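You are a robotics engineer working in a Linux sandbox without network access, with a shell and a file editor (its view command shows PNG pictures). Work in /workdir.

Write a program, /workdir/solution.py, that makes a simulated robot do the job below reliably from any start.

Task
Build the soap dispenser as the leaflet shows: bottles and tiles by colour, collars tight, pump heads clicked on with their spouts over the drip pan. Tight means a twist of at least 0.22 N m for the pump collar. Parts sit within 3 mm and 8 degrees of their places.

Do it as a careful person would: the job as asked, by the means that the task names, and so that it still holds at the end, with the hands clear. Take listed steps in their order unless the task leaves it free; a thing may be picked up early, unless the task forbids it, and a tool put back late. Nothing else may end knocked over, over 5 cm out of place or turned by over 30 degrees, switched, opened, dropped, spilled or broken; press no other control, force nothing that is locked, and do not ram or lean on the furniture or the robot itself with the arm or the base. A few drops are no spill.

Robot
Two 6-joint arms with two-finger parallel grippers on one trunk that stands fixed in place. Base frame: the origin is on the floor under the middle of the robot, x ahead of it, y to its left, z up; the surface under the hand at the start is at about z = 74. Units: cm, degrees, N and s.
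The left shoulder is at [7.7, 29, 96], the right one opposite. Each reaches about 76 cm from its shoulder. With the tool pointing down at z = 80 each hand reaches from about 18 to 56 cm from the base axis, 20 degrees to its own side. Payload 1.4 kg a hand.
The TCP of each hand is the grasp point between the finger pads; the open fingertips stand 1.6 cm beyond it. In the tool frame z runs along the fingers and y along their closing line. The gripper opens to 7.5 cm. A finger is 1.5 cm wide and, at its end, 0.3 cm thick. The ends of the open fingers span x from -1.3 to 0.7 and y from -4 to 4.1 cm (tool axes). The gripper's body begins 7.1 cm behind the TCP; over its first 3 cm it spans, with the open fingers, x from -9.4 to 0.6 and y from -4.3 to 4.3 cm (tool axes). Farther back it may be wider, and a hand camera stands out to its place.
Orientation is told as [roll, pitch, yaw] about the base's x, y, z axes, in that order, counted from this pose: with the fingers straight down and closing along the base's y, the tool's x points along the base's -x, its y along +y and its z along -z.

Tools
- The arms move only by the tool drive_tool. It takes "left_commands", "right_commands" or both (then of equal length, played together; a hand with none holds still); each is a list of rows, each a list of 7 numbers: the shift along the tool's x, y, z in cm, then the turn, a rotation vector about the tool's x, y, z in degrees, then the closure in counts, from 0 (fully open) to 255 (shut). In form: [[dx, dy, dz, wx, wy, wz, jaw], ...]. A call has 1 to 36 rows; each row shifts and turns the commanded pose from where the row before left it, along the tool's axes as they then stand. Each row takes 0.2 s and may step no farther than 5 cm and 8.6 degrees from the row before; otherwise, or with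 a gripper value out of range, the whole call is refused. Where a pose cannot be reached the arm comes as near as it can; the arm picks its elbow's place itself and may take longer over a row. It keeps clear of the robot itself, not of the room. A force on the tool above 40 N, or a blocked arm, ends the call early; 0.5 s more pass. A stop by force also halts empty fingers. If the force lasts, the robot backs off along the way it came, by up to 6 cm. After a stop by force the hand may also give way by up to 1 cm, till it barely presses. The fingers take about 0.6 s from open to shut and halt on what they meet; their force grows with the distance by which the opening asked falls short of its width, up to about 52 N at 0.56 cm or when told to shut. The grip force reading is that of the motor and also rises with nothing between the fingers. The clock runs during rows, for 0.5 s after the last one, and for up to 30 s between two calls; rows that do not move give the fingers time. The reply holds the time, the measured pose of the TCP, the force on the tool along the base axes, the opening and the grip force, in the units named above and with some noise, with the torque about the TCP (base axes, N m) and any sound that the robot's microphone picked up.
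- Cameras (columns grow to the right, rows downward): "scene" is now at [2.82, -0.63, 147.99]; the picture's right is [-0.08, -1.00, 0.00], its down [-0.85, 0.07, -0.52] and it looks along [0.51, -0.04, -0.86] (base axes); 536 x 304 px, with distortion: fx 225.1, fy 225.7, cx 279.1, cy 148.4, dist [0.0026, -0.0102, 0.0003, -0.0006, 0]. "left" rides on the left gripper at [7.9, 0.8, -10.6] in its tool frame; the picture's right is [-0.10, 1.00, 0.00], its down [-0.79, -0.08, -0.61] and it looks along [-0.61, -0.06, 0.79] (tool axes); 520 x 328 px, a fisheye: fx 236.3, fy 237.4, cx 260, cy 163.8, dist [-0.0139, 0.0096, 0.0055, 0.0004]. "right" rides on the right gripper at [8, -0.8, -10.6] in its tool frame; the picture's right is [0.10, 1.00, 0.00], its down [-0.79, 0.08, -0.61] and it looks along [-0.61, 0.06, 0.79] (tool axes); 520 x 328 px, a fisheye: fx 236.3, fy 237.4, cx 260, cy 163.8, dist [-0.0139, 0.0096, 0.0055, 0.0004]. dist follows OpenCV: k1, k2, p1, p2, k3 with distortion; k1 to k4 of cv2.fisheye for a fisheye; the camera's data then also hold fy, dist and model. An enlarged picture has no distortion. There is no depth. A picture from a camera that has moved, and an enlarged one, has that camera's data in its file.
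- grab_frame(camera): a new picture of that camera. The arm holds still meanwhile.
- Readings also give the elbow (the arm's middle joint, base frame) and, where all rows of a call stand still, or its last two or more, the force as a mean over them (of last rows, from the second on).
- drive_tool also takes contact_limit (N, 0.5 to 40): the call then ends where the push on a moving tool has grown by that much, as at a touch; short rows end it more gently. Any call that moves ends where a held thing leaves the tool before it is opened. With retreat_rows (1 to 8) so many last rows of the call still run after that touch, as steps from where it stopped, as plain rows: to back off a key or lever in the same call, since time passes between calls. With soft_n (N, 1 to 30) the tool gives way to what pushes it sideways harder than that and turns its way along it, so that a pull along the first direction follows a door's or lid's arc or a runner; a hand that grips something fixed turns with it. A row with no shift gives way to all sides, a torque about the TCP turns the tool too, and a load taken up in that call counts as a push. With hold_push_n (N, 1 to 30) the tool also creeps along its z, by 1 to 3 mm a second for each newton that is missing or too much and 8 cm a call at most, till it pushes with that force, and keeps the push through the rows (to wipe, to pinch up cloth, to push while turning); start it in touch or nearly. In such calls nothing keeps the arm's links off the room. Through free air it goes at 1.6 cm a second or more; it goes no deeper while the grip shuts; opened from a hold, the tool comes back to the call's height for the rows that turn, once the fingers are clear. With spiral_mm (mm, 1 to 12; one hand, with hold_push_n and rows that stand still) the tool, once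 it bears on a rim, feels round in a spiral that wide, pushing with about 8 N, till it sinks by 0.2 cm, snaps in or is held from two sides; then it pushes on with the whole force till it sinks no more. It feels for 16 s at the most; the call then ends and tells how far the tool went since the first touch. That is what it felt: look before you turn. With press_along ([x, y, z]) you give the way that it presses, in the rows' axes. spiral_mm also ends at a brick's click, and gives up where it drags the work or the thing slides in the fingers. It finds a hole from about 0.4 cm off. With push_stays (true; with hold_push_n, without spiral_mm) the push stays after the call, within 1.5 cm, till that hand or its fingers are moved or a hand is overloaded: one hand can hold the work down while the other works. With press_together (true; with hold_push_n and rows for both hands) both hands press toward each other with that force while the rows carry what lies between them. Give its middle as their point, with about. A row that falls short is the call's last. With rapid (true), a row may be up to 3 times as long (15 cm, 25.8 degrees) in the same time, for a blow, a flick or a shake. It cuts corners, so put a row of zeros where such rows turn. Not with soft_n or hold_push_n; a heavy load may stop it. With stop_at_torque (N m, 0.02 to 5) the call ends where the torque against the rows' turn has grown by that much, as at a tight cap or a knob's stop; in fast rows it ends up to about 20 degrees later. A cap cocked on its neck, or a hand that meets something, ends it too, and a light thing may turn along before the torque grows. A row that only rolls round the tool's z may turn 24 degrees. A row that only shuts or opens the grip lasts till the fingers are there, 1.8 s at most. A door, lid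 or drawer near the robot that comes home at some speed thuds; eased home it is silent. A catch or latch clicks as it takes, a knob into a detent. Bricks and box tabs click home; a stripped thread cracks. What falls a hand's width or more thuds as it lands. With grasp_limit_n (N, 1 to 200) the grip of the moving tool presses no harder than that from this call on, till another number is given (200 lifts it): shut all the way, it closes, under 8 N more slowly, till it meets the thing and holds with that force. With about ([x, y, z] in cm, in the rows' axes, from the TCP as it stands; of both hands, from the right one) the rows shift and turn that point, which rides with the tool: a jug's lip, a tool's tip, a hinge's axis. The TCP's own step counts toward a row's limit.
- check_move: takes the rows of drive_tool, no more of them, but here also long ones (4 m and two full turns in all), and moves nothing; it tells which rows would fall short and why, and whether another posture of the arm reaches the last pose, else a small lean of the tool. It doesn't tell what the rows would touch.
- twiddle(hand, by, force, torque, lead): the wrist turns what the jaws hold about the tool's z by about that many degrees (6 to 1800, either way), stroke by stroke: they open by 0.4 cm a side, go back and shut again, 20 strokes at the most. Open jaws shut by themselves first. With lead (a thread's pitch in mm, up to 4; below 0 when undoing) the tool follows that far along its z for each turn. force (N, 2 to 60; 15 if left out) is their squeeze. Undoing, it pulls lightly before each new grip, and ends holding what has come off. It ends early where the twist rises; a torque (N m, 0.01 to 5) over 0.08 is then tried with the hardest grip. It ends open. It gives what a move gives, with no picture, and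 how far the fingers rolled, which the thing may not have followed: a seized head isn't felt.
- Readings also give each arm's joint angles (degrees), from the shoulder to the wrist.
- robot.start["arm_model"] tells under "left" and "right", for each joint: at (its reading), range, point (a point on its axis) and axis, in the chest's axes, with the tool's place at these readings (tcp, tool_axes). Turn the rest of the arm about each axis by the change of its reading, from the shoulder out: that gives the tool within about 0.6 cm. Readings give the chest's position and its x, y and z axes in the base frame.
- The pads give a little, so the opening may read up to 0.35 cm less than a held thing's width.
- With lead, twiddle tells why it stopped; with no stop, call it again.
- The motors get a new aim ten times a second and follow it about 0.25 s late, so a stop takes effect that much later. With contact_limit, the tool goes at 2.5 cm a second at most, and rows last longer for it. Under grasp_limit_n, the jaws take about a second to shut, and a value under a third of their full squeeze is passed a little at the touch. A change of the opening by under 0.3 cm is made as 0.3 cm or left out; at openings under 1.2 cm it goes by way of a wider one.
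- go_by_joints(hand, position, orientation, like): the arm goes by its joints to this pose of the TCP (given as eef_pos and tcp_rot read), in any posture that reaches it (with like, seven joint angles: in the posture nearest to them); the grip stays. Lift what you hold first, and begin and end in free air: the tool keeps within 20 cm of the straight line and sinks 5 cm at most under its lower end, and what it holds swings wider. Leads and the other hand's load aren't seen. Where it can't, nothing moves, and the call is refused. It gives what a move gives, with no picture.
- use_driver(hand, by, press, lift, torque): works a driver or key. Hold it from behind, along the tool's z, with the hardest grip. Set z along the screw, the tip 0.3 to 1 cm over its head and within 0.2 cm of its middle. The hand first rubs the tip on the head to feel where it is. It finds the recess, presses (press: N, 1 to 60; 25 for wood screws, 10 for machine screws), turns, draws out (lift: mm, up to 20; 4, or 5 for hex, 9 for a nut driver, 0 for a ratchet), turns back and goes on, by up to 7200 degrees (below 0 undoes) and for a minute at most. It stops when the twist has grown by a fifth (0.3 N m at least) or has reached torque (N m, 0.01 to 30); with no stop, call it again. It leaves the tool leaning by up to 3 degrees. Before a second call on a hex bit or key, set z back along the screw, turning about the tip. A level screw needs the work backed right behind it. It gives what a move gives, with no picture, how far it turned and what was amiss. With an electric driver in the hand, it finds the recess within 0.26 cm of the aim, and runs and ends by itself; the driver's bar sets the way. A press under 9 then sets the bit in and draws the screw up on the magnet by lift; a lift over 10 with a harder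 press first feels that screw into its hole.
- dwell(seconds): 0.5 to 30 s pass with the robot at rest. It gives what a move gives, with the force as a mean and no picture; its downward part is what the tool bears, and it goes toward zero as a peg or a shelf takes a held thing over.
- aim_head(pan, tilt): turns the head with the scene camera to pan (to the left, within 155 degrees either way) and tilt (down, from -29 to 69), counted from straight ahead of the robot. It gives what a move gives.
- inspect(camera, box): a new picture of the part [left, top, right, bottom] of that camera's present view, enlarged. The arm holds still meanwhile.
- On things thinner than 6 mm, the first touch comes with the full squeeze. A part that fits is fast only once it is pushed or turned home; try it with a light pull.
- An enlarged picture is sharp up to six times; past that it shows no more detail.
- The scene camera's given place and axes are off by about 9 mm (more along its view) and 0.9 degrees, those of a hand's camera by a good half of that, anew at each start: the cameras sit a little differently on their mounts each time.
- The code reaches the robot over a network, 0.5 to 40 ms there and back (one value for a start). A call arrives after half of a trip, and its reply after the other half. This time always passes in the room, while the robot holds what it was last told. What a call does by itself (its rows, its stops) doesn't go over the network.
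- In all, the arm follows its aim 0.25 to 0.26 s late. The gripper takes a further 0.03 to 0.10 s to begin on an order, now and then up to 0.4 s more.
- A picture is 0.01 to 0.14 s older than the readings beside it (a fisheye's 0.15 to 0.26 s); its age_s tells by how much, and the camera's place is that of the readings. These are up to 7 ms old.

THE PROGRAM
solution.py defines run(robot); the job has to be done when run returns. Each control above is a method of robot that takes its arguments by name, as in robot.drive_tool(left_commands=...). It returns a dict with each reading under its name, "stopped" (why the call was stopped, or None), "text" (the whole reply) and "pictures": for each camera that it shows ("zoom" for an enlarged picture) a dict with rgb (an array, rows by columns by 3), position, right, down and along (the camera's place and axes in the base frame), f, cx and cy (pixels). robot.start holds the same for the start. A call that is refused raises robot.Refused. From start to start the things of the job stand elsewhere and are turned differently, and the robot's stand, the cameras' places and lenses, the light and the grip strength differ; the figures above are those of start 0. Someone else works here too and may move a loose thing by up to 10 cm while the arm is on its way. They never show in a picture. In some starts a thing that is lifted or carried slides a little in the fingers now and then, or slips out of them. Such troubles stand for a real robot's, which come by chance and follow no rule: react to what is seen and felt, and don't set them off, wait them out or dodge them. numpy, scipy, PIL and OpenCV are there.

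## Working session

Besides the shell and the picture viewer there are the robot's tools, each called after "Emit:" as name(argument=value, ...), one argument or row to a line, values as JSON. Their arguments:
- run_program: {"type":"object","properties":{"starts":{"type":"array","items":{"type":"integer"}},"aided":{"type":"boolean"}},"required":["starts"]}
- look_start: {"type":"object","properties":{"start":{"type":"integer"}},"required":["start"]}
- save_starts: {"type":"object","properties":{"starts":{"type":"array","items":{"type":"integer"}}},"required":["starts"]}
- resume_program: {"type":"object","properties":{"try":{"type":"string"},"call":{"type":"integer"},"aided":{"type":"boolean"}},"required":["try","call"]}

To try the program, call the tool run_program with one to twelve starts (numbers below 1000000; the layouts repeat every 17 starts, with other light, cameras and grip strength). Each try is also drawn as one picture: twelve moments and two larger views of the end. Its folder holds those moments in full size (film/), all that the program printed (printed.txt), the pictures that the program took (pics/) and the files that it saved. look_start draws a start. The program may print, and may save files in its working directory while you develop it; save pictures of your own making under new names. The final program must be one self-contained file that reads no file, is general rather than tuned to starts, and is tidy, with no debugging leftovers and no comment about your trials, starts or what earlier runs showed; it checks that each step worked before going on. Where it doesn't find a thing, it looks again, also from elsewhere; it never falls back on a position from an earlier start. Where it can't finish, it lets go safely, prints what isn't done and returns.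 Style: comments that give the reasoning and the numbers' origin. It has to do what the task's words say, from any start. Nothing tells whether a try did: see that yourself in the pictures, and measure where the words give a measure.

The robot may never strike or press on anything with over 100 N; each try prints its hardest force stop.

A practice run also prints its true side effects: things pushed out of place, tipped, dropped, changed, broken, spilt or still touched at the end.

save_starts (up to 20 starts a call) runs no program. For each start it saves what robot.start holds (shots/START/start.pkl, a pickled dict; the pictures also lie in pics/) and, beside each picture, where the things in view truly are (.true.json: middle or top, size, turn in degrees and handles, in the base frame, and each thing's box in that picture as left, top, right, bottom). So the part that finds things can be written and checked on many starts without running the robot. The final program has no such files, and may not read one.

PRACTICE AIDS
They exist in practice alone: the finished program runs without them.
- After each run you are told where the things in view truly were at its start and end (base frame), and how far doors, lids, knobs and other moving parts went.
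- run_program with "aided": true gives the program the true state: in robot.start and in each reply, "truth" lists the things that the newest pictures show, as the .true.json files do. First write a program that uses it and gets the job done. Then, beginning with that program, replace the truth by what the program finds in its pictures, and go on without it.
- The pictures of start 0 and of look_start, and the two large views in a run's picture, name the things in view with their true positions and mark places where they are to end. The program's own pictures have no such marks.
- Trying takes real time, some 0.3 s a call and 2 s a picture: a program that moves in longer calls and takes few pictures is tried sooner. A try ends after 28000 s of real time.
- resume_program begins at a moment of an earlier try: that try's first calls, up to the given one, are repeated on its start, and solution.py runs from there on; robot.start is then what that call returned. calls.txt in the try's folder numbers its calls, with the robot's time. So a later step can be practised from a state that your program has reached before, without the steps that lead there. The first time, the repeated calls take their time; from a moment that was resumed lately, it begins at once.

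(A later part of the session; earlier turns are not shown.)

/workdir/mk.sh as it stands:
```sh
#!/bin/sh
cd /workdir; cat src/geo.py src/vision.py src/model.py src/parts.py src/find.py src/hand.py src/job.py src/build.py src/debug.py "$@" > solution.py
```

```bash
cd /workdir && ./mk.sh && wc -l src/*.py solution.py && cat src/build.py
```

```text
   444 src/build.py
    74 src/debug.py
   225 src/find.py
   153 src/geo.py
   277 src/hand.py
   299 src/job.py
   126 src/model.py
    84 src/parts.py
   334 src/vision.py
  2016 solution.py
  4032 total


# ----------------------------------------------------------------------------
# The job
# ----------------------------------------------------------------------------

# Heights over the top of a bottle's neck, as felt and seen: the collar's underside where its thread
# begins and when it is home, and the underside of a head that has clicked on.
COLLAR_LOOSE, COLLAR_HOME, HEAD_HOME = -0.8, -1.5, 2.05
THREAD_PITCH = 0.25
# The task asks for 0.22 N m. The joints' friction blurs the reading by about 0.1, and the pads
# slip on the collar at 0.6 and more, without harm to the thread.
TIGHT = 0.38


def height_of(hand, goal):
    """How far the held part is over goal."""
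    return offset(hand.pose @ hand.hold, goal)[2]


class Seat:
    """The place of a part in the finished dispenser."""

    def __init__(self, kind, colour, T):
        self.kind, self.colour, self.T = kind, colour, T
        self.name = f'{colour} {kind.name}' if colour else kind.name
        self.part, self.done = None, False

    def suits(self, part):
        return part.kind is self.kind and part.colour in (None, self.colour) and not part.built


class Job(Workplace):
    def __init__(self, robot):
        super().__init__(robot)
        self.seats = []
        self.origin = None  # where the held part came from, and how far it goes down into that place

    def prepare(self):
        self.find_kit()
        neck = BASE_TOP + BOTTLE_TOP
        for kind, x, z in ((TILES, SLOT_X, BASE_TOP), (PANS, PAN_X, BASE_TOP), (BOTTLES, 0, BASE_TOP),
                           (YOKES, 0, BASE_TOP + SHOULDER), (INSERTS, 0, neck), (COLLARS, 0, neck + COLLAR_LOOSE),
                           (HEADS, 0, neck + HEAD_HOME)):  # the leaflet's order
            for colour, y in [(None, 0)] if kind in (PANS, YOKES) else zip(self.order, SOCKET_Y):
                self.seats.append(Seat(kind, colour, self.kit @ pose((x, y, z))))
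        for hand in self.hands[::-1]:
            self.take_bearings(hand)
        # What is tall has to be known before the hands go down between the things.
        self.search_by_hand(lambda: all(p.T is not None for p in self.parts if p.kind in (BOTTLES, INSERTS)))

    def build(self):
        for kind in dict.fromkeys(seat.kind for seat in self.seats if not seat.done):
            if kind is BOTTLES:
                self.make_room()
            # A bottle that lies or leans comes last, when there is room round it.
            for seat in sorted((s for s in self.seats if s.kind is kind and not s.done), key=lambda s: any(
                    s.suits(p) and p.colour and (p.T is None or lean_of(p.T) > 8) for p in self.parts)):
                troubles = []
                while not seat.done:
                    checkpoint(self, seat.name)  #DBG
                    try:
                        self.fill(seat)
                    except Trouble as why:
                        print(f'{seat.name}: {why}')
                        note('TROUBLE', seat.name, why)  #DBG
                        self.recover()
                        troubles.append(str(why))
                        if len(troubles) == 12 or troubles.count(str(why)) == 5:
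                            return

    def make_room(self):
        """Moves those small parts into the open that the rising dispenser would shut in."""
        coming = [(s.kind.shapes[s.colour if s.kind is BOTTLES else None], s.T) for s in self.seats
                  if s.kind in (BOTTLES, YOKES, INSERTS, COLLARS)]

        def effort(part, T):
            return min((self.rate_grasps(hand, part, T, self.bodies(part) + coming) + part.kind.reluctance).min()
                       for hand in self.hands)

        for part in self.parts:
            if part.kind in (COLLARS, HEADS) and part.T is not None and effort(part, part.T) > 8:
                plans = [self.plan(part, *place) for place in self.free_places(part, 30) if effort(part, place[0]) < 3]
                note('ROOM', part.name, part.T[:3, 3], effort(part, part.T), [p and round(p.cost) for p in plans])  #DBG
                if any(plans):
                    plan = min(filter(None, plans), key=lambda plan: plan.cost)
                    plan.final = False
                    try:
                        self.pick(part, plan)
                        self.put(plan)
                    except Trouble as why:
                        print(f'{part.name}: {why}')
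                        self.recover()

    def fill(self, seat):
        """Brings a part to the seat and fastens it."""
        for _ in range(5):
            if seat.part is None:
                part, plan = self.choose(seat)
                note('=====', seat.name, plan.hand.name, 'final', plan.final, 'tilts', tilt_of(part.T @ plan.grasp), tilt_of(plan.goal @ plan.grasp), 'cost', plan.cost, plan.goal[:3, 3])  #DBG
                self.pick(part, plan)
                self.put(plan)
                if plan.final:
                    seat.part, part.built = part, True
        if seat.part is None:
            raise Trouble('it was set down again and again on its way')
        if seat.kind is COLLARS:
            self.tighten(seat)
        if seat.kind is HEADS:
            self.straighten(seat)
        seat.done = True

    def choose(self, seat):
        """The part for the seat that is easiest to bring there, and the plan for it."""
        parts = [p for p in self.parts if seat.suits(p)]
        if all(p.T is None for p in parts) or any(p.T is None and p.last is not None for p in parts):
            self.search(lambda: any(p.T is not None for p in parts))
        parts = [p for p in parts if p.T is not None]
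        if not parts:
            self.ghosts.clear()
            raise Trouble('it is nowhere to be seen')
        best = None
        for count in (0, 30, 90, 250):
            for part in parts:
                if part.kind is INSERTS:  # it cannot stand, but it can wait in another bottle
                    stops = [(s.T, INSERTS.entry) for s in self.seats if count and s.kind is INSERTS and s is not seat
                             and not any(p.T is not None and apart(p.T, s.T)[0] < 1 for p in self.parts if p.kind is INSERTS)]
                else:
                    stops = []
                plan = self.plan(part, seat.T, part.kind.entry, stops + self.free_places(part, count))
                if plan and (best is None or plan.cost < best[1].cost):
                    best = part, plan
            if best and (count or best[1].cost < 18):
                return best
        for part in parts:  # seen from afar, it may not lie quite as it seemed
            hand = self.hands[int(part.T[1, 3] < 0)]
            if self.hover(hand, apply(part.T, part.middle), 10, 0):
                self.find_again(hand, part)
        raise Trouble('no hand can take it there')

    def find_again(self, hand, part, close=False):
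        """Measures a loose part that was last seen from afar, or close by. If it is gone, it counts as lost."""
        loose = leeway(self.kit, part.solids, part.T)
        if part.fallen or part.kind is INSERTS or 2 < lean_of(part.T) % 90 < 88:
            loose = max(loose, (0.3, 3, 3) if part.fallen else (0.3, 2, 2))
        spreads = [0.5, 0.5, *loose, 4], [1.2, 1.2, *loose, 12]
        if close:
            spreads = [0.12, 0.12, *np.add(loose, (0.08, 0, 0)) / (1.5, 3, 3), 1.5], [0.5, 0.5, *loose, 5]
        if not self.measure(hand, part, *spreads):
            if part.last is not None:
                self.ghosts.append(part.T)
            part.last, part.T = part.T, None
            raise Trouble(f'the {part.name} is not where it was')

    def recover(self):
        """Empties the hands and gets them clear, so that a step can begin anew, and in another way."""
        hand, T = self.errand
        hand.mishaps.append(T)
        for hand in self.hands:
            part = hand.held
            try:
                if part and hand.width > 0.45 * hand.gripped:
                    self.set_down(hand)
            except Trouble as why:
                print(f'{part.name}: {why}')
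            if hand.held:
                part.last, part.T, part.fallen = hand.pose @ hand.hold, None, True
                hand.held = None
            if hand.jaw > counts(hand.width):
                hand.set_jaws(hand.width + 1)
            try:
                hand.lift(max(0.0, min(4, TABLE_TOP + 22 - hand.pose[2, 3])))
            except Trouble:
                pass

    def set_down(self, hand):
        """Sets the held part on the open mat, as it now sits in the fingers, or else back where it was."""
        part, grasp = hand.held, inv(hand.hold)
        places = [self.origin, *self.free_places(part, 40)]
        poses = np.array([T for T, _ in places]) @ grasp
        cost = self.rate(hand, poses, hand.gripped + 0.9, 2.3, self.bodies(part))
        cost += np.linalg.norm((poses - hand.pose)[:, :3, 3], axis=1) / 20
        cost[0] = min(cost[0], 100) + 8
        T, entry = places[cost.argmin()]
        self.put(Plan(hand, grasp, hand.gripped + 0.1, T, T, entry, False, 0))

    # -- taking and placing

    def pick(self, part, plan):
        self.grip(part, plan)
        if not plan.hand.lift(part.draw + 2):
            raise Trouble(f'the {part.name} does not come free')

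    def grip(self, part, plan):
        hand = plan.hand
        self.use(hand)
        hand.jaw = counts(plan.width + 1.6)
        self.travel(hand, up(4) @ part.T @ plan.grasp)
        for n in range(5):
            self.find_again(hand, part, close=n > 0)
            miss = apply(hand.pose, PAD) - apply(part.T @ plan.grasp, PAD)
            note('pick miss', miss, apart(hand.pose, part.T @ plan.grasp)[1])  #DBG
            if np.linalg.norm(miss) < 0.15 + 0.1 * n and apart(hand.pose, part.T @ plan.grasp)[1] < 1.5 + n:
                break
            if n and miss[2] > 0.3 and hand.lag > 0.4 and hand.force[2] > 6:
                raise Trouble(f'the fingers meet something beside the {part.name}')
            # The fingers only go down round the part from right above it.
            hand.approach(up(3 * (np.linalg.norm(miss[:2]) > 1)) @ part.T @ plan.grasp)
        else:
            raise Trouble(f'the hand does not settle at the {part.name}')
        hold = inv(hand.pose) @ part.T
        hold[1, 3] -= apply(hold, apply(plan.grasp, PAD))[1]  # the fingers centre what they take
        hand.set_jaws(0, grasp_limit_n=part.kind.squeeze)
        if not plan.width - 0.45 < hand.width < plan.width + 0.3:
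            raise Trouble(f'the fingers shut to {hand.width} cm on the {part.name}')
        self.origin = part.T, part.draw - 0.5
        self.ghosts.clear()
        hand.held, hand.hold, hand.grip, hand.gripped = part, hold, hold, hand.width

    def check_hold(self, hand, learn=True, margin=0.2):
        """Looks at the held part and what is round it; gives the part's pose in the room.

        One view fixes a small part's turn less well than its pose before the grip did, so that
        pose counts unless the part fits better by margin after a slide between the pads."""
        part = hand.held
        views = self.survey(hand, apply(hand.pose @ hand.hold, part.middle), part.size, learn)
        T = views[0].T @ inv(hand.mount)
        roll = np.r_[0, 0, 0, hand.grip[:3, 2]]  # what is round can also roll between the pads
        firm, slid = (self.fit(hand, part, views, T @ hand.grip, T @ pose(PAD), spread(s) + np.outer(roll, roll) * a ** 2)
                      for s, a in (([0.07, 0.04, 0.07, 0.4, 0.6, 0.4], 1), ([0.5, 0.06, 0.6, 1, 8, 1], 6)))
        if slid.support > 0.5 and slid.score > firm.score + margin:
            note('SLID', slid.delta)  #DBG
            hand.grip = hand.hold = inv(T) @ slid.motion @ T @ hand.grip
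        elif firm.support > 0.42:
            hand.hold = inv(T) @ firm.motion @ T @ hand.grip
        part.T = T @ hand.hold
        return part.T

    def align(self, hand, goal, within, margin):
        """Brings the held part to goal by sight."""
        for n in range(4):
            hand.approach(goal @ inv(hand.hold))
            miss = offset(self.check_hold(hand, margin=margin), goal)
            note('align', miss)  #DBG
            reach = np.linalg.norm(miss[:2]) + 0.5 * abs(np.radians(miss[5])) * hand.held.keyed
            if reach < within + 0.03 * n and np.abs(miss[3:5]).max() < 1 + 0.3 * n:
                break

    def put(self, plan):
        """Sets the held part into its place, lets go and sees that it sits."""
        hand, goal = plan.hand, plan.held_at
        part = hand.held
        fitted = plan.entry > 0.3  # else it is only set down
        self.travel(hand, up(plan.entry + 2) @ goal @ inv(hand.hold))
        self.check_hold(hand)
        if apart(inv(hand.hold), plan.grasp)[1] > 6 and np.isinf(self.rate(
                hand, np.array([goal @ inv(hand.hold)]), hand.width, 0, self.bodies(part))[0]) and plan.final:
            raise Trouble('it has turned too far between the fingers')
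        hand.heard = ''
        for attempt in range(4):
            self.align(hand, up(plan.entry + 0.4) @ goal, 0.08 if fitted else 0.3, (0.2, 0.04)[attempt % 2])
            told(self, hand, goal)  #DBG
            caught = part.kind.caught if fitted else 0.8
            # A collar that has come near its thread is caught by it, and would lift the bottle.
            if self.lower(hand, goal, caught) or part.kind is COLLARS and height_of(hand, goal) < 0.6:
                break
            note('BLOCKED', attempt)  #DBG
            told(self, hand, goal)  #DBG
            if attempt == 3 and not plan.final:
                break
            hand.lift(plan.entry + 1 - height_of(hand, goal))
        else:
            raise Trouble('it does not go in')
        if part.kind is HEADS and plan.final:
            self.click(hand, goal)
        self.release(hand, plan.width)
        part.T = goal = plan.goal
        if part.kind in (COLLARS, HEADS) and plan.final:  # these are looked at as they are fastened
            return
        found = self.measure(hand, part, [0.1, 0.1, 0.15, 1, 1, 1.5], [0.5, 0.5, 0.7, 6, 6, 8])
        miss = offset(part.T, goal)
        note('RESULT', part.name, found, miss)  #DBG
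        told(self, hand, goal)  #DBG
        if not found:
            part.last, part.T, part.fallen = goal, None, True
            raise Trouble('it is not to be seen where it was put')
        if plan.final:
            # The task allows 3 mm and 8 degrees; a part that has gone home is well within that.
            if np.linalg.norm(miss[:2]) > 0.3 or miss[2] > max(0.25, part.kind.caught) or np.linalg.norm(miss[3:5]) > 4 or abs(miss[5]) > 5 and part.kind.turns is not ROUND:
                raise Trouble('it does not sit right')
            part.T = goal

    def lower(self, hand, goal, caught):
        """Lowers the held part until it bears on something; tells whether that is less than caught over goal.

        The push shows in the force reading, which friction blurs by 2.5 N, and in how far the soft
        arm trails its command. Some 7 N slide a part down a lead-in; short steps keep it under 15."""
        top = height_of(hand, goal)
        for _ in range(40):
            height = height_of(hand, goal)
            left = height - hand.lag + 0.5
            if left < 0.05 or max(hand.force[2], 9 * hand.lag) > (7 if height > caught else 4.5):
                break
            hand.lift(-min(left, 1.0 if 2.3 < height < top - 0.7 else 0.45), 0.5, still=1)
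        note('felt', offset(hand.pose @ hand.hold, goal))  #DBG
        return height_of(hand, goal) < caught

    def click(self, hand, goal):
        """Presses the held head down its stem until it snaps on. That takes 25 N at the most."""
        for _ in range(9):
            note('click', hand.force[2], height_of(hand, goal), hand.heard)  #DBG
            if 'snap' in hand.heard or 'click' in hand.heard or hand.force[2] > 31:
                break
            hand.lift(-0.3, 0.3)
        # The arm is eased again: pulling would lift the bottle, and pushing would make it jump.
        hand.lift(max(0.0, hand.lag - 0.2), 0.4)

    def release(self, hand, width):
        hand.held = None
        hand.set_jaws(width + 0.8)
        hand.lift(4)

    def straighten(self, seat):
        """Sees that the head's spout points over the pan, and turns it there if it does not."""
        part = seat.part
        hand = min(self.hands, key=lambda hand: apart(hand.pose, seat.T)[0])
        for _ in range(4):
            part.built = False  # it is not a landmark while it is in doubt
            found = self.measure(hand, part, [0.06, 0.06, 0.1, 1.2, 1.2, 8], [0.1, 0.1, 0.5, 2, 2, 15])
            miss = offset(part.T, seat.T)
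            note('RESULT head', found, miss)  #DBG
            told(self, hand, seat.T)  #DBG
            if not found or miss[2] > 0.5:
                seat.part, part.last, part.T, part.fallen = None, part.T, part.T if found else None, True
                raise Trouble('it has not clicked on')
            if abs(miss[5]) < 4:
                break
            part.T = seat.T @ spin(miss[5])
            plan = self.plan(part, seat.T, 0)
            if plan is None:
                break
            hand = plan.hand
            self.grip(part, plan)
            hand.turn(hand.poses(hand.aimed), -offset(part.T, seat.T)[5], still=3, stop_at_torque=0.3)
            self.release(hand, plan.width)
        part.T, part.built = seat.T, True
        if abs(miss[5]) > 7:
            raise Trouble('its spout does not point over the pan')

    # -- the collars

    def strokes(self, seat):
        """The hand, its pose on the collar and the yaws from there through which it can best turn it."""
        best, yaws = None, np.arange(-130, 131, 10)
        for hand, tilt in itertools.product(self.hands, (0, 10, 20, 28, 35, 42, 48, 54)):
            grip = seat.T[:3, 3] + (0, 0, 1.45 + COLLAR_HOME - COLLAR_LOOSE)
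            poses = np.array([tool(grip, yaw, tilt) @ pose(-PAD) for yaw in yaws])
            costs = self.rate(hand, poses, 4.3, 4, self.bodies(seat.part))
            for first, steps in itertools.product(range(len(yaws)), range(3, 13)):
                if first + steps < len(yaws):
                    cost = costs[first:first + steps + 1].max() + 60 / steps + (apart(hand.pose, poses[first])[0] > 15)
                    if np.isfinite(cost) and (best is None or cost < best[0]):
                        best = cost, hand, poses[first + steps // 2], -10 * (steps // 2), 10 * (steps - steps // 2)
        if best is None:
            raise Trouble('no hand can turn it')
        note('STROKES', best[0], best[1].name, tilt_of(best[2]), yaw_of(best[2] @ pose(R=DOWN)), best[3:])  #DBG
        return best[1:]

    def tighten(self, seat):
        """Screws the collar down clockwise, stroke by stroke, until it is tight."""
        part = seat.part
        hand, T, end, start = self.strokes(seat)
        self.use(hand)
        hand.jaw = counts(4.2)
        self.travel(hand, up(4) @ T)
        part.built = False  # it is not a landmark while it moves
        if not self.measure(hand, part, [0.05, 0.05, 0.3, 1, 1, 0.1], [0.2, 0.2, 0.6, 5, 5, 0.1]):
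            seat.part, part.last, part.T, part.fallen = None, part.T, None, True
            raise Trouble('the collar is not on its bottle')
        # How far it stands above its home; the hand goes down with it.
        above = np.clip(part.T[2, 3] - seat.T[2, 3] + COLLAR_LOOSE - COLLAR_HOME, 0, COLLAR_LOOSE - COLLAR_HOME)
        hand.approach(up(above) @ T)
        for angle in (end, start):  # a look at either end teaches the arm's errors along the stroke
            hand.turn(T, angle, -above, still=2)
            self.survey(hand, apply(part.T, part.middle), part.size)
        turned, friction, tight = 0, [], False
        while not tight and turned < 2200:
            hand.turn(T, start, -above, still=0)
            hand.set_jaws(0, grasp_limit_n=200 if above < 0.2 else 35)
            if not 2.9 < hand.width < 3.6:
                raise Trouble(f'the fingers shut to {hand.width} cm on the collar')
            # 2.5 mm of lead press the thread together with 3 or 4 N, and keep the bottle down.
            whole = hand.turn(T, end, 0.25 - above, still=2, stop_at_torque=0.15)
            angle = yaw_of(hand.pose @ inv(T))
            turned += start - angle
            above = max(0.0, above - THREAD_PITCH * (start - angle) / 360)
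            if whole:
                friction.append(hand.torque[2])
            elif angle - end > 22:
                tight = self.pull_tight(hand, T, angle, np.median(friction or [0.05]))
            note('stroke', turned, above, whole, hand.torque, tight)  #DBG
            hand.set_jaws(4.2)
        hand.lift(4)
        part.T = up(COLLAR_HOME - COLLAR_LOOSE) @ seat.T
        home = part.T
        found = self.measure(hand, part, [0.05, 0.05, 0.3, 1, 1, 0.1], [0.2, 0.2, 0.6, 5, 5, 0.1])
        note('RESULT collar', found, offset(part.T, home), turned)  #DBG
        told(self, hand, home)  #DBG
        if not tight or found and offset(part.T, home)[2] > 0.3:
            raise Trouble('the collar does not come tight')
        part.T, part.built = home, True

    def pull_tight(self, hand, T, angle, friction):
        """Turns on in small steps, each of which adds about 0.1 N m once the collar is home."""
        hand.set_jaws(0, grasp_limit_n=200)
        sink, most = (T - hand.poses(hand.aimed))[2, 3] + 0.1, 0
        for _ in range(8):
            angle -= 2.5
            hand.turn(T, angle, sink, still=3)
            most = max(most, hand.torque[2] - friction)
            if most > TIGHT:
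                break
        hand.turn(T, angle + 2.5, sink, still=2)  # unwinds the arm, so that it does not spring when the fingers open
        return most > TIGHT - 0.06

    def finish(self):
        """Gets the hands clear and says what is left."""
        try:
            self.park(*self.hands)
        except Trouble as why:
            print(why)
        left = [seat.name for seat in self.seats if not seat.done]
        print('The dispenser is built.' if self.seats and not left else 'Not done: ' + (', '.join(left) or 'everything'))


def run(robot):
    robot = Counted(robot)  #DBG
    job = Job(robot)
    try:
        job.prepare()
        job.build()
    except Trouble as why:
        print(why)
    job.finish()
```

```bash
cd /workdir && cat src/hand.py src/job.py
```

```text
# ----------------------------------------------------------------------------
# One arm with its gripper and camera
# ----------------------------------------------------------------------------

class Trouble(Exception):
    """A step did not go as meant."""


class Slipped(Trouble):
    """A part has left the fingers."""


# The readings miss the hand's true pose by up to a centimetre and several degrees. A Kalman filter
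# learns the causes from what the hand's camera sees. Its state, six numbers each: the joints' zero
# errors, their sag under the arm's weight, half their play, a rest that changes from place to place
# (all in degrees), and the pose of the arm's foot in the frame in which the kit was first seen.
ZERO, SAG, PLAY, REST, FOOT = (slice(6 * k, 6 * k + 6) for k in range(5))
USUAL_ERRORS = np.r_[np.zeros(6), 0, -0.3, -0.3, -1.1, -2.6, 0, 0.2, 0.12, 0.12, 0.12, 0.22, 0.38, np.zeros(12)]
REST_SPREAD = np.array([0.17, 0.17, 0.22, 0.35, 0.35, 0.4])
ERROR_SPREAD = np.r_[0.8, 0.8, 1.2, 2.2, 2.5, 3.2, 0.01, 1, 1, 0.6, 1.3, 0.01,
                     0.1, 0.08, 0.08, 0.08, 0.12, 0.2, REST_SPREAD, 1.1, 1.2, 0.4, 0.2, 0.2, 0.8]
FULL_OPENING = 7.5


def counts(opening):
    return int(round(255 * (1 - min(opening / FULL_OPENING, 1))))


class Hand:
    def __init__(self, robot, name):
        start = robot.start
        self.robot, self.name, self.side = robot, name, 1 if name == 'left' else -1
        self.chain = Chain(start['arm_model'][name],
                           pose(start['chest position'], np.array(start['chest axes']).T))
        self.errors, self.cov = USUAL_ERRORS.copy(), spread(ERROR_SPREAD)
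        self.motors = np.array(start[name + '_joint angles'], float)[Chain.JOINTS]
        self.slack = np.zeros(6)  # where each joint stands in its play, from -1 to 1
        self.jaw, self.heard = 0, ''
        self.mishaps = []  # poses in which something went wrong; later plans shun them
        # While it holds a part: that part, its pose in the tool's frame as gripped and as last
        # seen, and the opening that it was gripped at.
        self.held = self.grip = self.hold = self.gripped = None
        self.take(start)
        self.aim, self.lead = self.motors, self.slack  # the same two, as last commanded
        self.mount = inv(self.reading) @ View(start['pictures'][name]).T

    # -- where the hand is

    def take(self, reply, by_way_of=()):
        """Takes in the readings after a move that went through the given motor angles."""
        self.reply = reply
        self.reading = pose(reply[self.name + '_eef_pos'], rpy(*reply[self.name + '_tcp_rot']) @ DOWN)
        self.width = reply[self.name + '_width']
        self.force = np.array(reply.get(self.name + '_mean force', reply[self.name + '_contact_force']))
        self.torque = np.array(reply[self.name + '_moment'])
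        self.heard += str(reply.get('heard', ''))
        before = self.motors
        now = self.chain.ik(self.reading, np.array(reply[self.name + '_joint angles'], float)[Chain.JOINTS])[0]
        for q in (*by_way_of, now):
            self.slack = np.clip(self.slack + (q - self.motors) / self.play, -1, 1)
            self.motors = q
        # The rest fades over some 25 degrees of joint travel; a little of it is new at each move.
        fade = np.ones(len(self.errors))
        fade[REST] = math.exp(-0.015 - np.linalg.norm(now - before) / 25)
        self.errors *= fade
        self.cov = self.cov * np.outer(fade, fade) + np.diag((1 - fade ** 2) * ERROR_SPREAD ** 2)

    @property
    def play(self):
        return np.maximum(self.errors[PLAY], 0.02)

    def levers(self, q):
        """The leverage of the hand's weight on each joint, as a share of the most it can be."""
        T, points, axes = self.chain.frames(q)
        weight = (T @ [-4.4, 0, -12, 1])[..., None, :3]
        weight = weight + np.array([0.5, 0.5, 0.5, 0, 0, 0])[:, None] * (points[..., 3:4, :] - weight)
        return np.cross(axes, weight - points)[..., 2] / [30, 30, 25, 10, 10, 5]

    def bias(self, q):
        return self.errors[ZERO] + self.errors[REST] + self.errors[SAG] * self.levers(q)

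    @property
    def joints(self):
        """The joints' true angles."""
        return self.motors + self.bias(self.motors) - self.play * self.slack

    @property
    def aimed(self):
        """The joints' true angles if they followed their command exactly."""
        return self.aim + self.bias(self.aim) - self.play * self.lead

    def poses(self, joints):
        return twist(self.errors[FOOT]) @ self.chain.fk(joints)

    @property
    def pose(self):
        return self.poses(self.joints)

    @property
    def lag(self):
        """How much higher the tool is than it was told to be."""
        return (self.pose - self.poses(self.aimed))[2, 3]

    def solve(self, T, near=None):
        """Joint angles for true poses, and how much room they leave (below 0: out of reach).

        Room is the least distance from a joint's stop. The elbow is straight at about 14 degrees,
        where the hand cannot be steered outward; it counts as stopped at 22, and at 146, past
        which the robot refuses to fold it."""
        q, miss = self.chain.ik(inv(twist(self.errors[FOOT])) @ T, near)
        motors = q - self.bias(q)
        low, high = self.chain.range.T.copy()
        low[2], high[2] = 22, 146
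        return q, np.where(miss < 0.02, np.minimum(motors - low, high - motors).min(-1).clip(-1), -1 - miss)

    def points(self, width):
        """Points all over the hand at that opening (tool frame), to keep off other things."""
        return np.vstack([finger_skin(width), BODY_SKIN, apply(self.mount, CAMERA.points)])

    def plate_gap(self, q):
        """How far the hand keeps from the robot's own plate, both truly and as the robot reckons it."""
        points = np.vstack([finger_skin(6)[::8], PALM[0].points[::8], WRIST[2].points, apply(self.mount, CAMERA.points)])
        T = self.chain.fk(np.array([q, q - self.bias(q)]))
        return PLATE[0].distance(points @ T[..., :3, :3].swapaxes(-1, -2) + T[..., None, :3, 3]).min((0, -1))

    def bodies(self, T):
        """The gripper as bodies, for the tool at T."""
        return [(finger, T @ pose((0, side * self.width / 2, 0))) for side, finger in zip((1, -1), FINGERS)
                ] + [(PALM, T)]

    # -- moving

    def drive(self, path, still=1, trim=0.0, **options):
        """Drives through the true joint angles of path, a row each, then stands for some rows.

        Each joint is led across its play where it turns round. The robot makes up for most of
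        its last miss by itself; trim is a further share of it, for moves in free air."""
        for first in range(0, max(len(path), 1), 30):
            stretch = path[first:first + 30]
            joints, slack, motors = self.aimed, self.lead, []
            origin = self.aim + trim * np.clip(self.motors - self.aim, -0.6, 0.6) * (len(stretch) > 0)
            for q in stretch:
                moves = np.abs(q - joints) > np.where((q - joints) * slack > 0, 0, 0.04)
                joints, slack = np.where(moves, q, joints), np.where(moves, np.sign(q - joints), slack)
                motors.append(joints - self.bias(joints - self.errors[ZERO]) + self.play * slack)
            stations = self.chain.fk(np.array([origin, *motors]))
            steps = [*untwist(inv(stations[:-1]) @ stations[1:])]
            steps += [np.zeros(6)] * (still if first + 30 >= len(path) else 0)
            try:
                reply = self.robot.drive_tool(**{self.name + '_commands': [
                    [*map(float, step), self.jaw] for step in steps]}, **options)
            except self.robot.Refused as why:
                raise Trouble(f'a move was refused ({why})')
            whole = not reply['stopped'] and not any('as far as the arm can' in key for key in reply)
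            self.take(reply, motors[:-1] if whole else ())
            self.aim, self.lead = ([origin, *motors][-1], slack) if whole else (self.motors, self.slack)
            trace(self, stations[-1], len(steps), options)  #DBG
            if self.held and self.width < 0.45 * self.gripped:
                raise Slipped(f'the {self.held.name} slipped out of the fingers')
            if not whole:
                return False
        return True

    def line(self, T, pace=2.5):
        """Joint angles along the straight way to T, about pace cm or twice as many degrees apart."""
        start = self.poses(self.aimed)
        distance, angle = apart(start, T)
        count = max(1, math.ceil(max(distance, angle / 2) / pace))
        path, room = self.solve(np.array([between(start, T, k / count) for k in range(1, count + 1)]),
                                np.tile(self.joints, (count, 1)))
        if room.min() < -1.5:
            raise Trouble('a pose is out of reach')
        return path

    def move(self, T, pace=2.5, **options):
        return self.drive(self.line(T, pace), **options)

    def lift(self, height, pace=1.0, still=2, **options):
        """Moves straight up (or down) from where the hand is aimed."""
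        return self.move(up(height) @ self.poses(self.aimed), pace, still=still, **options)

    def turn(self, T, angle, sink=0.0, **options):
        """Turns about the upright through the tool's pads at T by angle, and ends sink lower than T."""
        axis = pose(apply(T, PAD))
        start = self.poses(self.aimed)
        first, drop = yaw_of(start @ inv(T)), (T - start)[2, 3]
        first += 360 * round((angle - first) / 360)
        shares = np.linspace(0, 1, int(abs(angle - first) / 7) + 2)[1:]
        poses = [up(-drop - min(4 * share, 1) * (sink - drop)) @ axis @ spin(first + share * (angle - first)) @ inv(axis) @ T
                 for share in shares]
        path = [self.joints]
        for goal in poses:
            path.append(self.solve(goal, path[-1])[0])
        return self.drive(path[1:], **options)

    def approach(self, T):
        """Comes down to T from 1.2 cm above with a run-up in every joint, so that friction and
        play always stand the same way, and as they will on the way farther down."""
        path = self.line(up(1.2) @ T)
        down = self.solve(np.array([up(h) @ T for h in (1.2, 0.7, 0.3, 0)]), np.tile(path[-1], (4, 1)))[0]
        travel = down[0] - down[-1]
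        run_up = np.maximum([0.6, 0.6, 0.6, 0.8, 1.0, 1.5] - np.abs(travel), 0) * np.where(travel > -0.02, 1, -1)
        trim = 0.45 if apart(self.pose, T)[0] < 1 else 0.15  # at the same place, half of a miss would come again
        if not self.drive([*path[:-1], *(down + np.outer([1, 0.5, 0.15, 0], run_up))], still=2, trim=trim):
            raise Trouble('the arm was stopped: ' + str(self.reply['stopped']))

    def set_jaws(self, opening, **options):
        self.jaw = counts(opening)
        self.drive([], still=2, **options)

    # -- looking

    def look(self, at=None, size=0.0):
        """A picture, and an enlarged one of the ball of that size round the point at."""
        T = self.pose @ self.mount
        views = [View(self.robot.grab_frame(camera=self.name)['pictures'][self.name], T)]
        if at is not None:
            middle = views[0].project(at)
            half = np.clip(views[0].focal[0] * size / np.linalg.norm(at - T[:3, 3]), 45, 130)
            low = np.clip(middle - half, 0, views[0].size - 2 * half)
            box = [*map(float, low), *map(float, low + 2 * half)]
            views.append(View(self.robot.inspect(camera=self.name, box=box)['pictures']['zoom'], T))
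        return views

    def calibrate(self):
        """Finds where the camera sits on the hand from the fingers' outlines at two openings."""
        views, bodies = [], []
        for opening in (2.0, 6.0):
            self.set_jaws(opening)
            self.drive([], still=2)
            views.append(self.look(apply(self.pose, (0, 0, -1)), 4.4)[1])
            bodies.append(self.bodies(np.eye(4)))
        # The task gives the camera's error as some 5 mm and half a degree.
        cov = spread([0.5, 0.5, 0.5, 0.35, 0.35, 0.35])
        for view, fingers in [*zip(views, bodies)]:
            view.T = self.mount
            fit = Fit([view], fingers, [], self.mount, cov)
            note('calibrate', self.name, fit.delta, fit.support, fit=fit)  #DBG
            if fit.support > 0.5:
                self.mount, cov = inv(fit.motion) @ self.mount, fit.cov + spread([0.01] * 6)

    def effects(self):
        """How each of the errors shifts and turns the tool (base axes)."""
        T, J = self.chain.jacobian(self.joints)
        return np.hstack([J, J * self.levers(self.motors), -J * self.slack, J, lever(T[:3, 3])])

    def doubt(self, point):
        """The covariance of the hand's pose, as a motion about that point."""
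        H = lever(point - self.pose[:3, 3]) @ self.effects()
        return H @ self.cov @ H.T

    def locate(self, views, known, others, learn=True):
        """Finds the tool's true pose from the known bodies in the views, and sets the views right.

        Under a load the arm gives in ways that say nothing of its errors: then learn is False."""
        T, H = self.pose, self.effects()
        for more in (0 if learn else 2, 12):  # a second try allows for a larger error
            cov = self.cov.copy()
            cov[REST, REST] += more * spread(REST_SPREAD)
            prior = H @ cov @ H.T + spread([0.01] * 3 + [0.04] * 3)
            fit = self.sight = Fit(views, known, others, pose(T[:3, 3]), prior)
            note('locate', self.name, -fit.delta, 'sd', np.sqrt(np.diag(prior))[:3], np.sqrt(np.diag(fit.cov))[:3], round(fit.support, 2), fit.count, fit=fit)  #DBG
            if fit.support > 0.6:
                break
        if fit.support < 0.45 or fit.count < 25:
            return None
        T = inv(fit.motion) @ T
        if learn:
            gain = cov @ H.T @ inv(prior)
            self.errors -= gain @ fit.delta
            self.cov = cov - gain @ (prior - fit.cov) @ gain.T
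            self.errors[FOOT] = untwist(T @ inv(self.chain.fk(self.joints)))  # what the linear step left
        for view in views:
            view.T = T @ self.mount
        return T


# ----------------------------------------------------------------------------
# The workplace: what stands where, and the ways between
# ----------------------------------------------------------------------------

class Plan:
    """A hand, its pose in the part's frame, the part's width there, the part's pose at the end and
    as it is held to go in, how far it goes down into that place, and whether that is its seat or
    only a stop on the way."""

    def __init__(self, hand, grasp, width, goal, held_at, entry, final, cost):
        self.hand, self.grasp, self.width = hand, grasp, width
        self.goal, self.held_at, self.entry, self.final, self.cost = goal, held_at, entry, final, cost


def tilt_of(T):
    return np.degrees(np.arccos(np.clip(-T[..., 2, 2], -1, 1)))


class Workplace:
    PARKING = (27, 47, 101)  # for the left hand: beside the work and out of the head camera's way
< truncated lines 300-330 >
...om, fit = np.full(len(poses), np.inf), np.full(len(poses), np.inf), np.arange(len(poses))
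        for height in (0, rise):
            if len(fit):
                q, there = hand.solve(up(height) @ poses[fit])
                near = (there > 1.5) & (poses[fit, 0, 3] < 36)  # a centimetre from the plate counts as 10 degrees
                there[near] = np.minimum(there[near], 10 * hand.plate_gap(q[near]) - 3)
                room[fit] = np.minimum(room[fit], there)
                fit = fit[room[fit] > 1.5]
        for width in np.unique(widths[fit]):
            alike = fit[widths[fit] == width]
            for some in np.array_split(alike, len(alike) // 200 + 1):
                points = hand.points(width) @ poses[some, :3, :3].swapaxes(1, 2) + poses[some, None, :3, 3]
                gap = np.min([clearance(points + (0, 0, height), bodies, 1.0) for height in (0, 1.5, 4)], 0)
                cost[some] = np.where(gap > 0.05, 4 * (1 - gap) ** 2 + np.maximum(16 - room[some], 0) ** 2 / 50, np.inf)
        for T in hand.mishaps:
            miss = untwist(inv(T) @ poses)
            cost += 8 * np.exp(-((poses - T)[:, :2, 3] ** 2).sum(1) / 5 ** 2 - (miss[:, 3:] ** 2).sum(1) / 20 ** 2)
        costs[upright] = (cost + 0.7 * (tilt_of(poses) / 30) ** 2 + 10 * poses[:, 2, 1] ** 2)[again.ravel()]
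        return costs

    def rate_grasps(self, hand, part, T, bodies):
        """The cost of each of the part's grasps, were it to lie at T among those bodies."""
        kind = part.kind
        sunk = ground(self.kit, T[:3, 3]) - apply(T, part.points)[:, 2].min()
        if abs(sunk) < 0.35:  # an error of sight, which the hand shares
            T = up(sunk) @ T
        cost = self.rate(hand, T @ kind.grasps, np.minimum(kind.widths + 1.6, FULL_OPENING),
                         max(part.draw + 2, 4), bodies + [(part.solids, T)])
        if kind is BOTTLES:  # it is heavy enough to swivel between the pads if taken beside its middle
            cost += np.linalg.norm(((T @ kind.grasps @ [*PAD, 1])[:, :3] - apply(T, (0, 0, 4.4)))[:, :2], axis=1)
        return cost

    def plan(self, part, seat, entry, stops=()):
        """The first leg of the best way to bring the part to its seat, or None. On the way it may
        be set down twice, at any of the stops (pose, entry), and be taken again by either hand."""
        kind, places = part.kind, [*stops, (seat, entry)]
        leans, turns = np.array(list(itertools.product(kind.leans, part.turns))).T
        goals = np.array([[T @ pose(R=rpy(0, -lean, 0)) @ spin(turn) for lean, turn in zip(leans, turns)] for T, _ in places])
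        rise = max(e for _, e in places) + 2
        taking, placing = [], []  # hand, place, (turn,) grasp
        for hand in self.hands:
            there = self.rate(hand, goals[:, :, None] @ kind.grasps, kind.widths + 0.8, rise, self.bodies(part))
            here = self.rate_grasps(hand, part, part.T, self.bodies(part))
            taking.append(np.vstack([here, there[:-1, 0]]) + kind.reluctance + 3)
            placing.append(there + leans[:, None])
        taking, placing = np.array(taking), np.array(placing)
        arriving = placing.min(2)
        legs = np.array([(leaving[:, None] + arriving).min((0, 2)) for leaving in taking.swapaxes(0, 1)])
        onward = np.r_[np.full(len(stops), np.inf), 0]  # from each place to the seat
        for _ in range(2):
            onward[:-1] = (legs[1:] + onward).min(1)
        total = taking[:, None, None, 0] + placing + onward[:, None, None]
        h, place, turn, g = np.unravel_index(total.argmin(), total.shape)
        if np.isfinite(total.min()):
            return Plan(self.hands[h], kind.grasps[g], kind.widths[g], places[place][0] @ spin(turns[turn]),
                        goals[place, turn], places[place][1], place == len(stops), total.min())
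        return None

    def free_places(self, part, count):
        """So many poses in which the part could be set down on the open mat, spread at random."""
        rests = [rest for rest in part.kind.rests + part.kind.tumbles if not rest.stand and not rest.leaning
                 and abs(apply(rest.pose, part.points)[:, 2].min()) < 0.1]
        if lean_of(part.T) < 30:  # what stands the right way up stays so
            rests = [rest for rest in rests if lean_of(rest.pose) < 30]
        others = [body for body in self.bodies(part) if body[0] is not MAT]
        rng, places = np.random.default_rng(count), []
        for _ in range(40 * count if rests else 0):
            x, y = rng.uniform(np.add(MAT_LO, 3), np.subtract(MAT_HI, 3))
            T = self.kit @ pose((x, y, 0)) @ spin(rng.uniform(0, 360)) @ rests[len(places) % len(rests)].pose
            # The robot's own plate would hide a thing that lay nearer than 24 cm from its head camera.
            points = apply(T, part.points)
            if T[0, 3] > 24 and on_mat(self.kit, points, -0.4).all() and clearance(points[None], others)[0] > 1.6:
                places.append((T, 0.3))
            if len(places) == count:
                break
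        return places

    # -- moving

    def travel(self, hand, T):
        """Goes to T: straight up, across by the joints, and straight down, as low as is clear."""
        self.errand = hand, T
        start, (goal, room) = hand.aimed, hand.solve(T)
        if room < -1.5:
            raise Trouble('a pose is out of reach')
        ends = hand.poses(np.array([start, goal]))
        points = hand.points(hand.width)
        if hand.held:
            points = np.vstack([points, apply(hand.hold, hand.held.points)])
        bodies, routes = self.bodies(hand.held), []
        for rise in (0, 2, 5, 8, 12, 16, 21):
            legs = []
            for q, end in zip((start, goal), ends):
                height = ends[:, 2, 3].max() + rise - end[2, 3] if rise else 0
                count = math.ceil(height / 1.5)
                legs.append([q])
                for k in range(1, count + 1):
                    higher, room = hand.solve(up(height * k / count) @ end, legs[-1][-1])
                    if room < 0:  # out of reach as it stands: raise the shoulder and let the tool tip up
                        higher = legs[-1][-1] - [0, 1.6, 0, 0, 0, 0]
                    legs[-1].append(higher)
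            count = math.ceil(np.abs(legs[0][-1] - legs[1][-1]).max() / 2) + 1
            path = np.array([*legs[0][:-1], *np.linspace(legs[0][-1], legs[1][-1], count + 1), *legs[1][-2::-1]])
            poses = hand.poses(path)
            gap = clearance(points @ poses[:, :3, :3].swapaxes(1, 2) + poses[:, None, :3, 3], bodies, 2.5)
            # Near its ends the way can be no freer than they are.
            away = np.linalg.norm(poses[:, None, :2, 3] - ends[:, :2, 3], axis=2) + 0.1 * np.abs(path[:, None, 5] - path[[0, -1], 5])
            wanted = np.minimum((gap[[0, -1]] - 0.3 + 0.4 * away).min(1), 2.4)
            routes.append(((gap - wanted).min(), path, poses))
            if routes[-1][0] >= 0:
                break
        lack, path, poses = max(routes, key=lambda route: route[0])
        note('travel', hand.name, T[:3, 3], 'rise', rise, 'lack', lack)  #DBG
        # Rows of up to 3.5 cm or 7 degrees (17 cm a second), shorter at both ends.
        steps = np.maximum(*(np.linalg.norm(part, axis=1) / most for part, most in
                             zip(np.split(untwist(inv(poses[:-1]) @ poses[1:]), 2, axis=1), (3.5, 7))))
        along = np.r_[0, np.cumsum(steps + 1e-6)]
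        count = math.ceil(along[-1]) + 2
        pace = np.minimum(np.minimum(np.arange(count) + 1, count - np.arange(count)) / 3, 1)
        marks = np.cumsum(pace) * along[-1] / pace.sum()
        if not hand.drive(np.array([np.interp(marks, along, angles) for angles in path.T]).T, still=2, trim=0.2):
            raise Trouble('the arm was stopped on its way: ' + str(hand.reply['stopped']))

    def park(self, *hands):
        for hand in hands:
            T = tool(np.multiply(self.PARKING, (1, hand.side, 1)), 0, 5)
            if apart(hand.pose, T)[0] > 4:
                self.travel(hand, T)

    def use(self, hand):
        """Gets the other arm out of this hand's way."""
        self.park(*(other for other in self.hands if other is not hand))

    def hover(self, hand, at, height, yaw):
        """Points the fingers at a place from that much higher up, about at that yaw, if the arm can."""
        choices = list(itertools.product((0, -15, 15, -30, 30, -50, 50), (-20, -10, 0, 10, 20, 30, 40)))
        poses = np.array([tool(at, yaw + more, tilt) @ up(-height / math.cos(math.radians(tilt))) for more, tilt in choices])
        cost = self.rate(hand, poses, hand.width, 0, self.bodies()) + [(more / 20) ** 2 for more, _ in choices]
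        cost += 10 * ((poses @ hand.mount)[:, 0, 3] < min(PLATE[0].box[-1, 0], 40 - at[0]))  # the plate hides what is near
        if np.isfinite(cost.min()):
            self.use(hand)
            self.travel(hand, poses[cost.argmin()])
        return np.isfinite(cost.min())

    # -- looking

    def survey(self, hand, at=None, size=0.0, learn=True):
        """Takes pictures and finds the hand's pose from what stands firm. Gives the views."""
        views = hand.look(at, size)
        if hand.held:
            hand.held.T = hand.pose @ hand.hold
        known = self.scenery + [p.body for p in self.parts if p.built]
        loose = [p.body for p in self.parts if not p.built and p.T is not None]
        hand.locate(views, known, self.clutter + loose + hand.bodies(hand.pose), learn)
        return views

    def fit(self, hand, part, views, T, pivot, prior):
        others = self.bodies(part) + hand.bodies(views[0].T @ inv(hand.mount))
        fit = Fit(views, [(part.solids, T)], others, pivot, prior, small=True)
        note('fit', part.name, fit.delta, np.sqrt(np.diag(fit.cov)), 'sup', fit.support, fit.weakest, 'score', fit.score, fit.count, fit=fit)  #DBG
        return fit

    def measure(self, hand, part, near, far):
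        """Looks for the part where it is thought to be, and tells whether it is there. near is
        the likely error (cm and degrees); a place within far has to fit clearly better."""
        views = self.survey(hand, apply(part.T, part.middle), part.size)
        pivot = apply(part.T, (0, 0, part.middle[2]))
        near, far = (self.fit(hand, part, views, part.T, pose(pivot), spread(sigma) + hand.doubt(pivot))
                     for sigma in (near, far))
        fit = far if far.score + far.support + far.weakest / 2 > near.score + near.support + near.weakest / 2 + 0.15 else near
        if near.shown < 25:  # it is hidden from here, so nothing speaks against its place
            return True
        # Its own shadow can hide half of a dark part's rim. A long part's sides also fit where it is not.
        found = fit.support > 0.42 and fit.count >= 15 and (fit.weakest > 0.15 or part.kind not in (PANS, YOKES))
        if found:
            part.T = fit.motion @ part.T
        return found

    def look_over(self, view, hands=()):
        """Searches a view for whatever has not been found yet."""
        finder = Finder(view, self.kit)
        arms = [body for hand in hands for body in hand.bodies(view.T @ inv(hand.mount))]
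        if not any(solids is LEAFLET for solids, _ in self.clutter):
            self.clutter += [(LEAFLET, T) for T, _ in finder.find(LEAFLET, [Rest(60)], self.bodies() + arms)]
        if self.rack is None:
            for self.rack, _ in finder.find(RACK, [Rest(180)], self.bodies() + arms):
                self.scenery.append((RACK, self.rack))
                for part, y in zip((p for p in self.parts if p.kind is INSERTS), RACK_HOLES):
                    part.T = self.rack @ pose((0, y, RACK_TOP))  # each is measured before it is taken
        for name in dict.fromkeys(p.name for p in self.parts if p.T is None):
            lost = [p for p in self.parts if p.name == name and p.T is None]
            kind, solids = lost[0].kind, lost[0].solids
            rests = kind.rests + kind.tumbles * any(p.last is not None for p in lost)
            found = [(T, rest) for T, rest in finder.find(solids, rests, self.bodies() + arms, len(lost) + len(self.ghosts))
                     if all(apart(T, ghost)[0] > 1.5 for ghost in self.ghosts)]
            for part, (T, rest) in zip(lost, found):
                if rest.stand:
                    self.clutter.append((rest.stand, T))
                if kind is TILES and part.last is not None:
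                    T, part.turns = right_way_up(view, T), (0, 180)  # both its faces bear the name
                part.T = T
                note('FOUND', part.name, T[:3, 3], yaw_of(T), lean_of(T))  #DBG

    def find_kit(self):
        """Finds the kit and all that can be seen of its parts with the head camera."""
        self.park(*self.hands)
        for pan, tilt in ((0, 60), (15, 52), (-15, 52), (0, 68)):
            self.robot.aim_head(pan=pan, tilt=tilt)
            view = panorama(self.robot)
            found = find_kit(view)
            if found:
                self.kit, self.order = found
                self.scenery = kit_bodies(*found)
                self.look_over(view)
                return
        raise Trouble('the base with its three dots is not to be seen')

    def take_bearings(self, hand):
        """Learns the errors of a hand's camera and arm from its fingers and from the base, seen from three sides."""
        hand.calibrate()
        seen = 0
        for yaw in (-20, -60, 15, -40, 0, 35):
            if seen < 3 and self.hover(hand, apply(self.kit, (-3, 4 * hand.side, 0)), 19, yaw * hand.side):
                self.survey(hand)
                seen += hand.sight.support > 0.6
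        if not seen:
            raise Trouble(f"the {hand.name} hand's camera does not find the base")

    def search(self, done):
        """Looks for what is missing until done() is true: with the head, then with the hands from place to place."""
        self.park(*self.hands)
        view = panorama(self.robot)
        place_head(view, self.kit, self.order, self.bodies()[len(self.scenery):])
        self.look_over(view)
        self.search_by_hand(done)

    def search_by_hand(self, done):
        wanted = [p.kind for p in self.parts if p.T is None]
        sides = (1, -1) if set(wanted) & {TILES, PANS, BOTTLES, YOKES} else (-1, 1)  # parts are laid out by kind
        places = [p.last[:3, 3] for p in self.parts if p.T is None and p.last is not None]
        places += [apply(self.kit, (x, side * y, 0)) for side in sides
                   for x, y in ((-19, 30), (0, 28), (-19, 8), (12, 40), (-10, 46), (-28, 40))]
        for x, y, _ in places:
            hand, at = self.hands[int(y < self.kit[1, 3])], np.array([max(x, 22), y, self.kit[2, 3]])
            if not done() and self.hover(hand, at, 24, 0):
                for view in self.survey(hand, at, 18)[::-1]:
                    self.look_over(view, [hand])
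```

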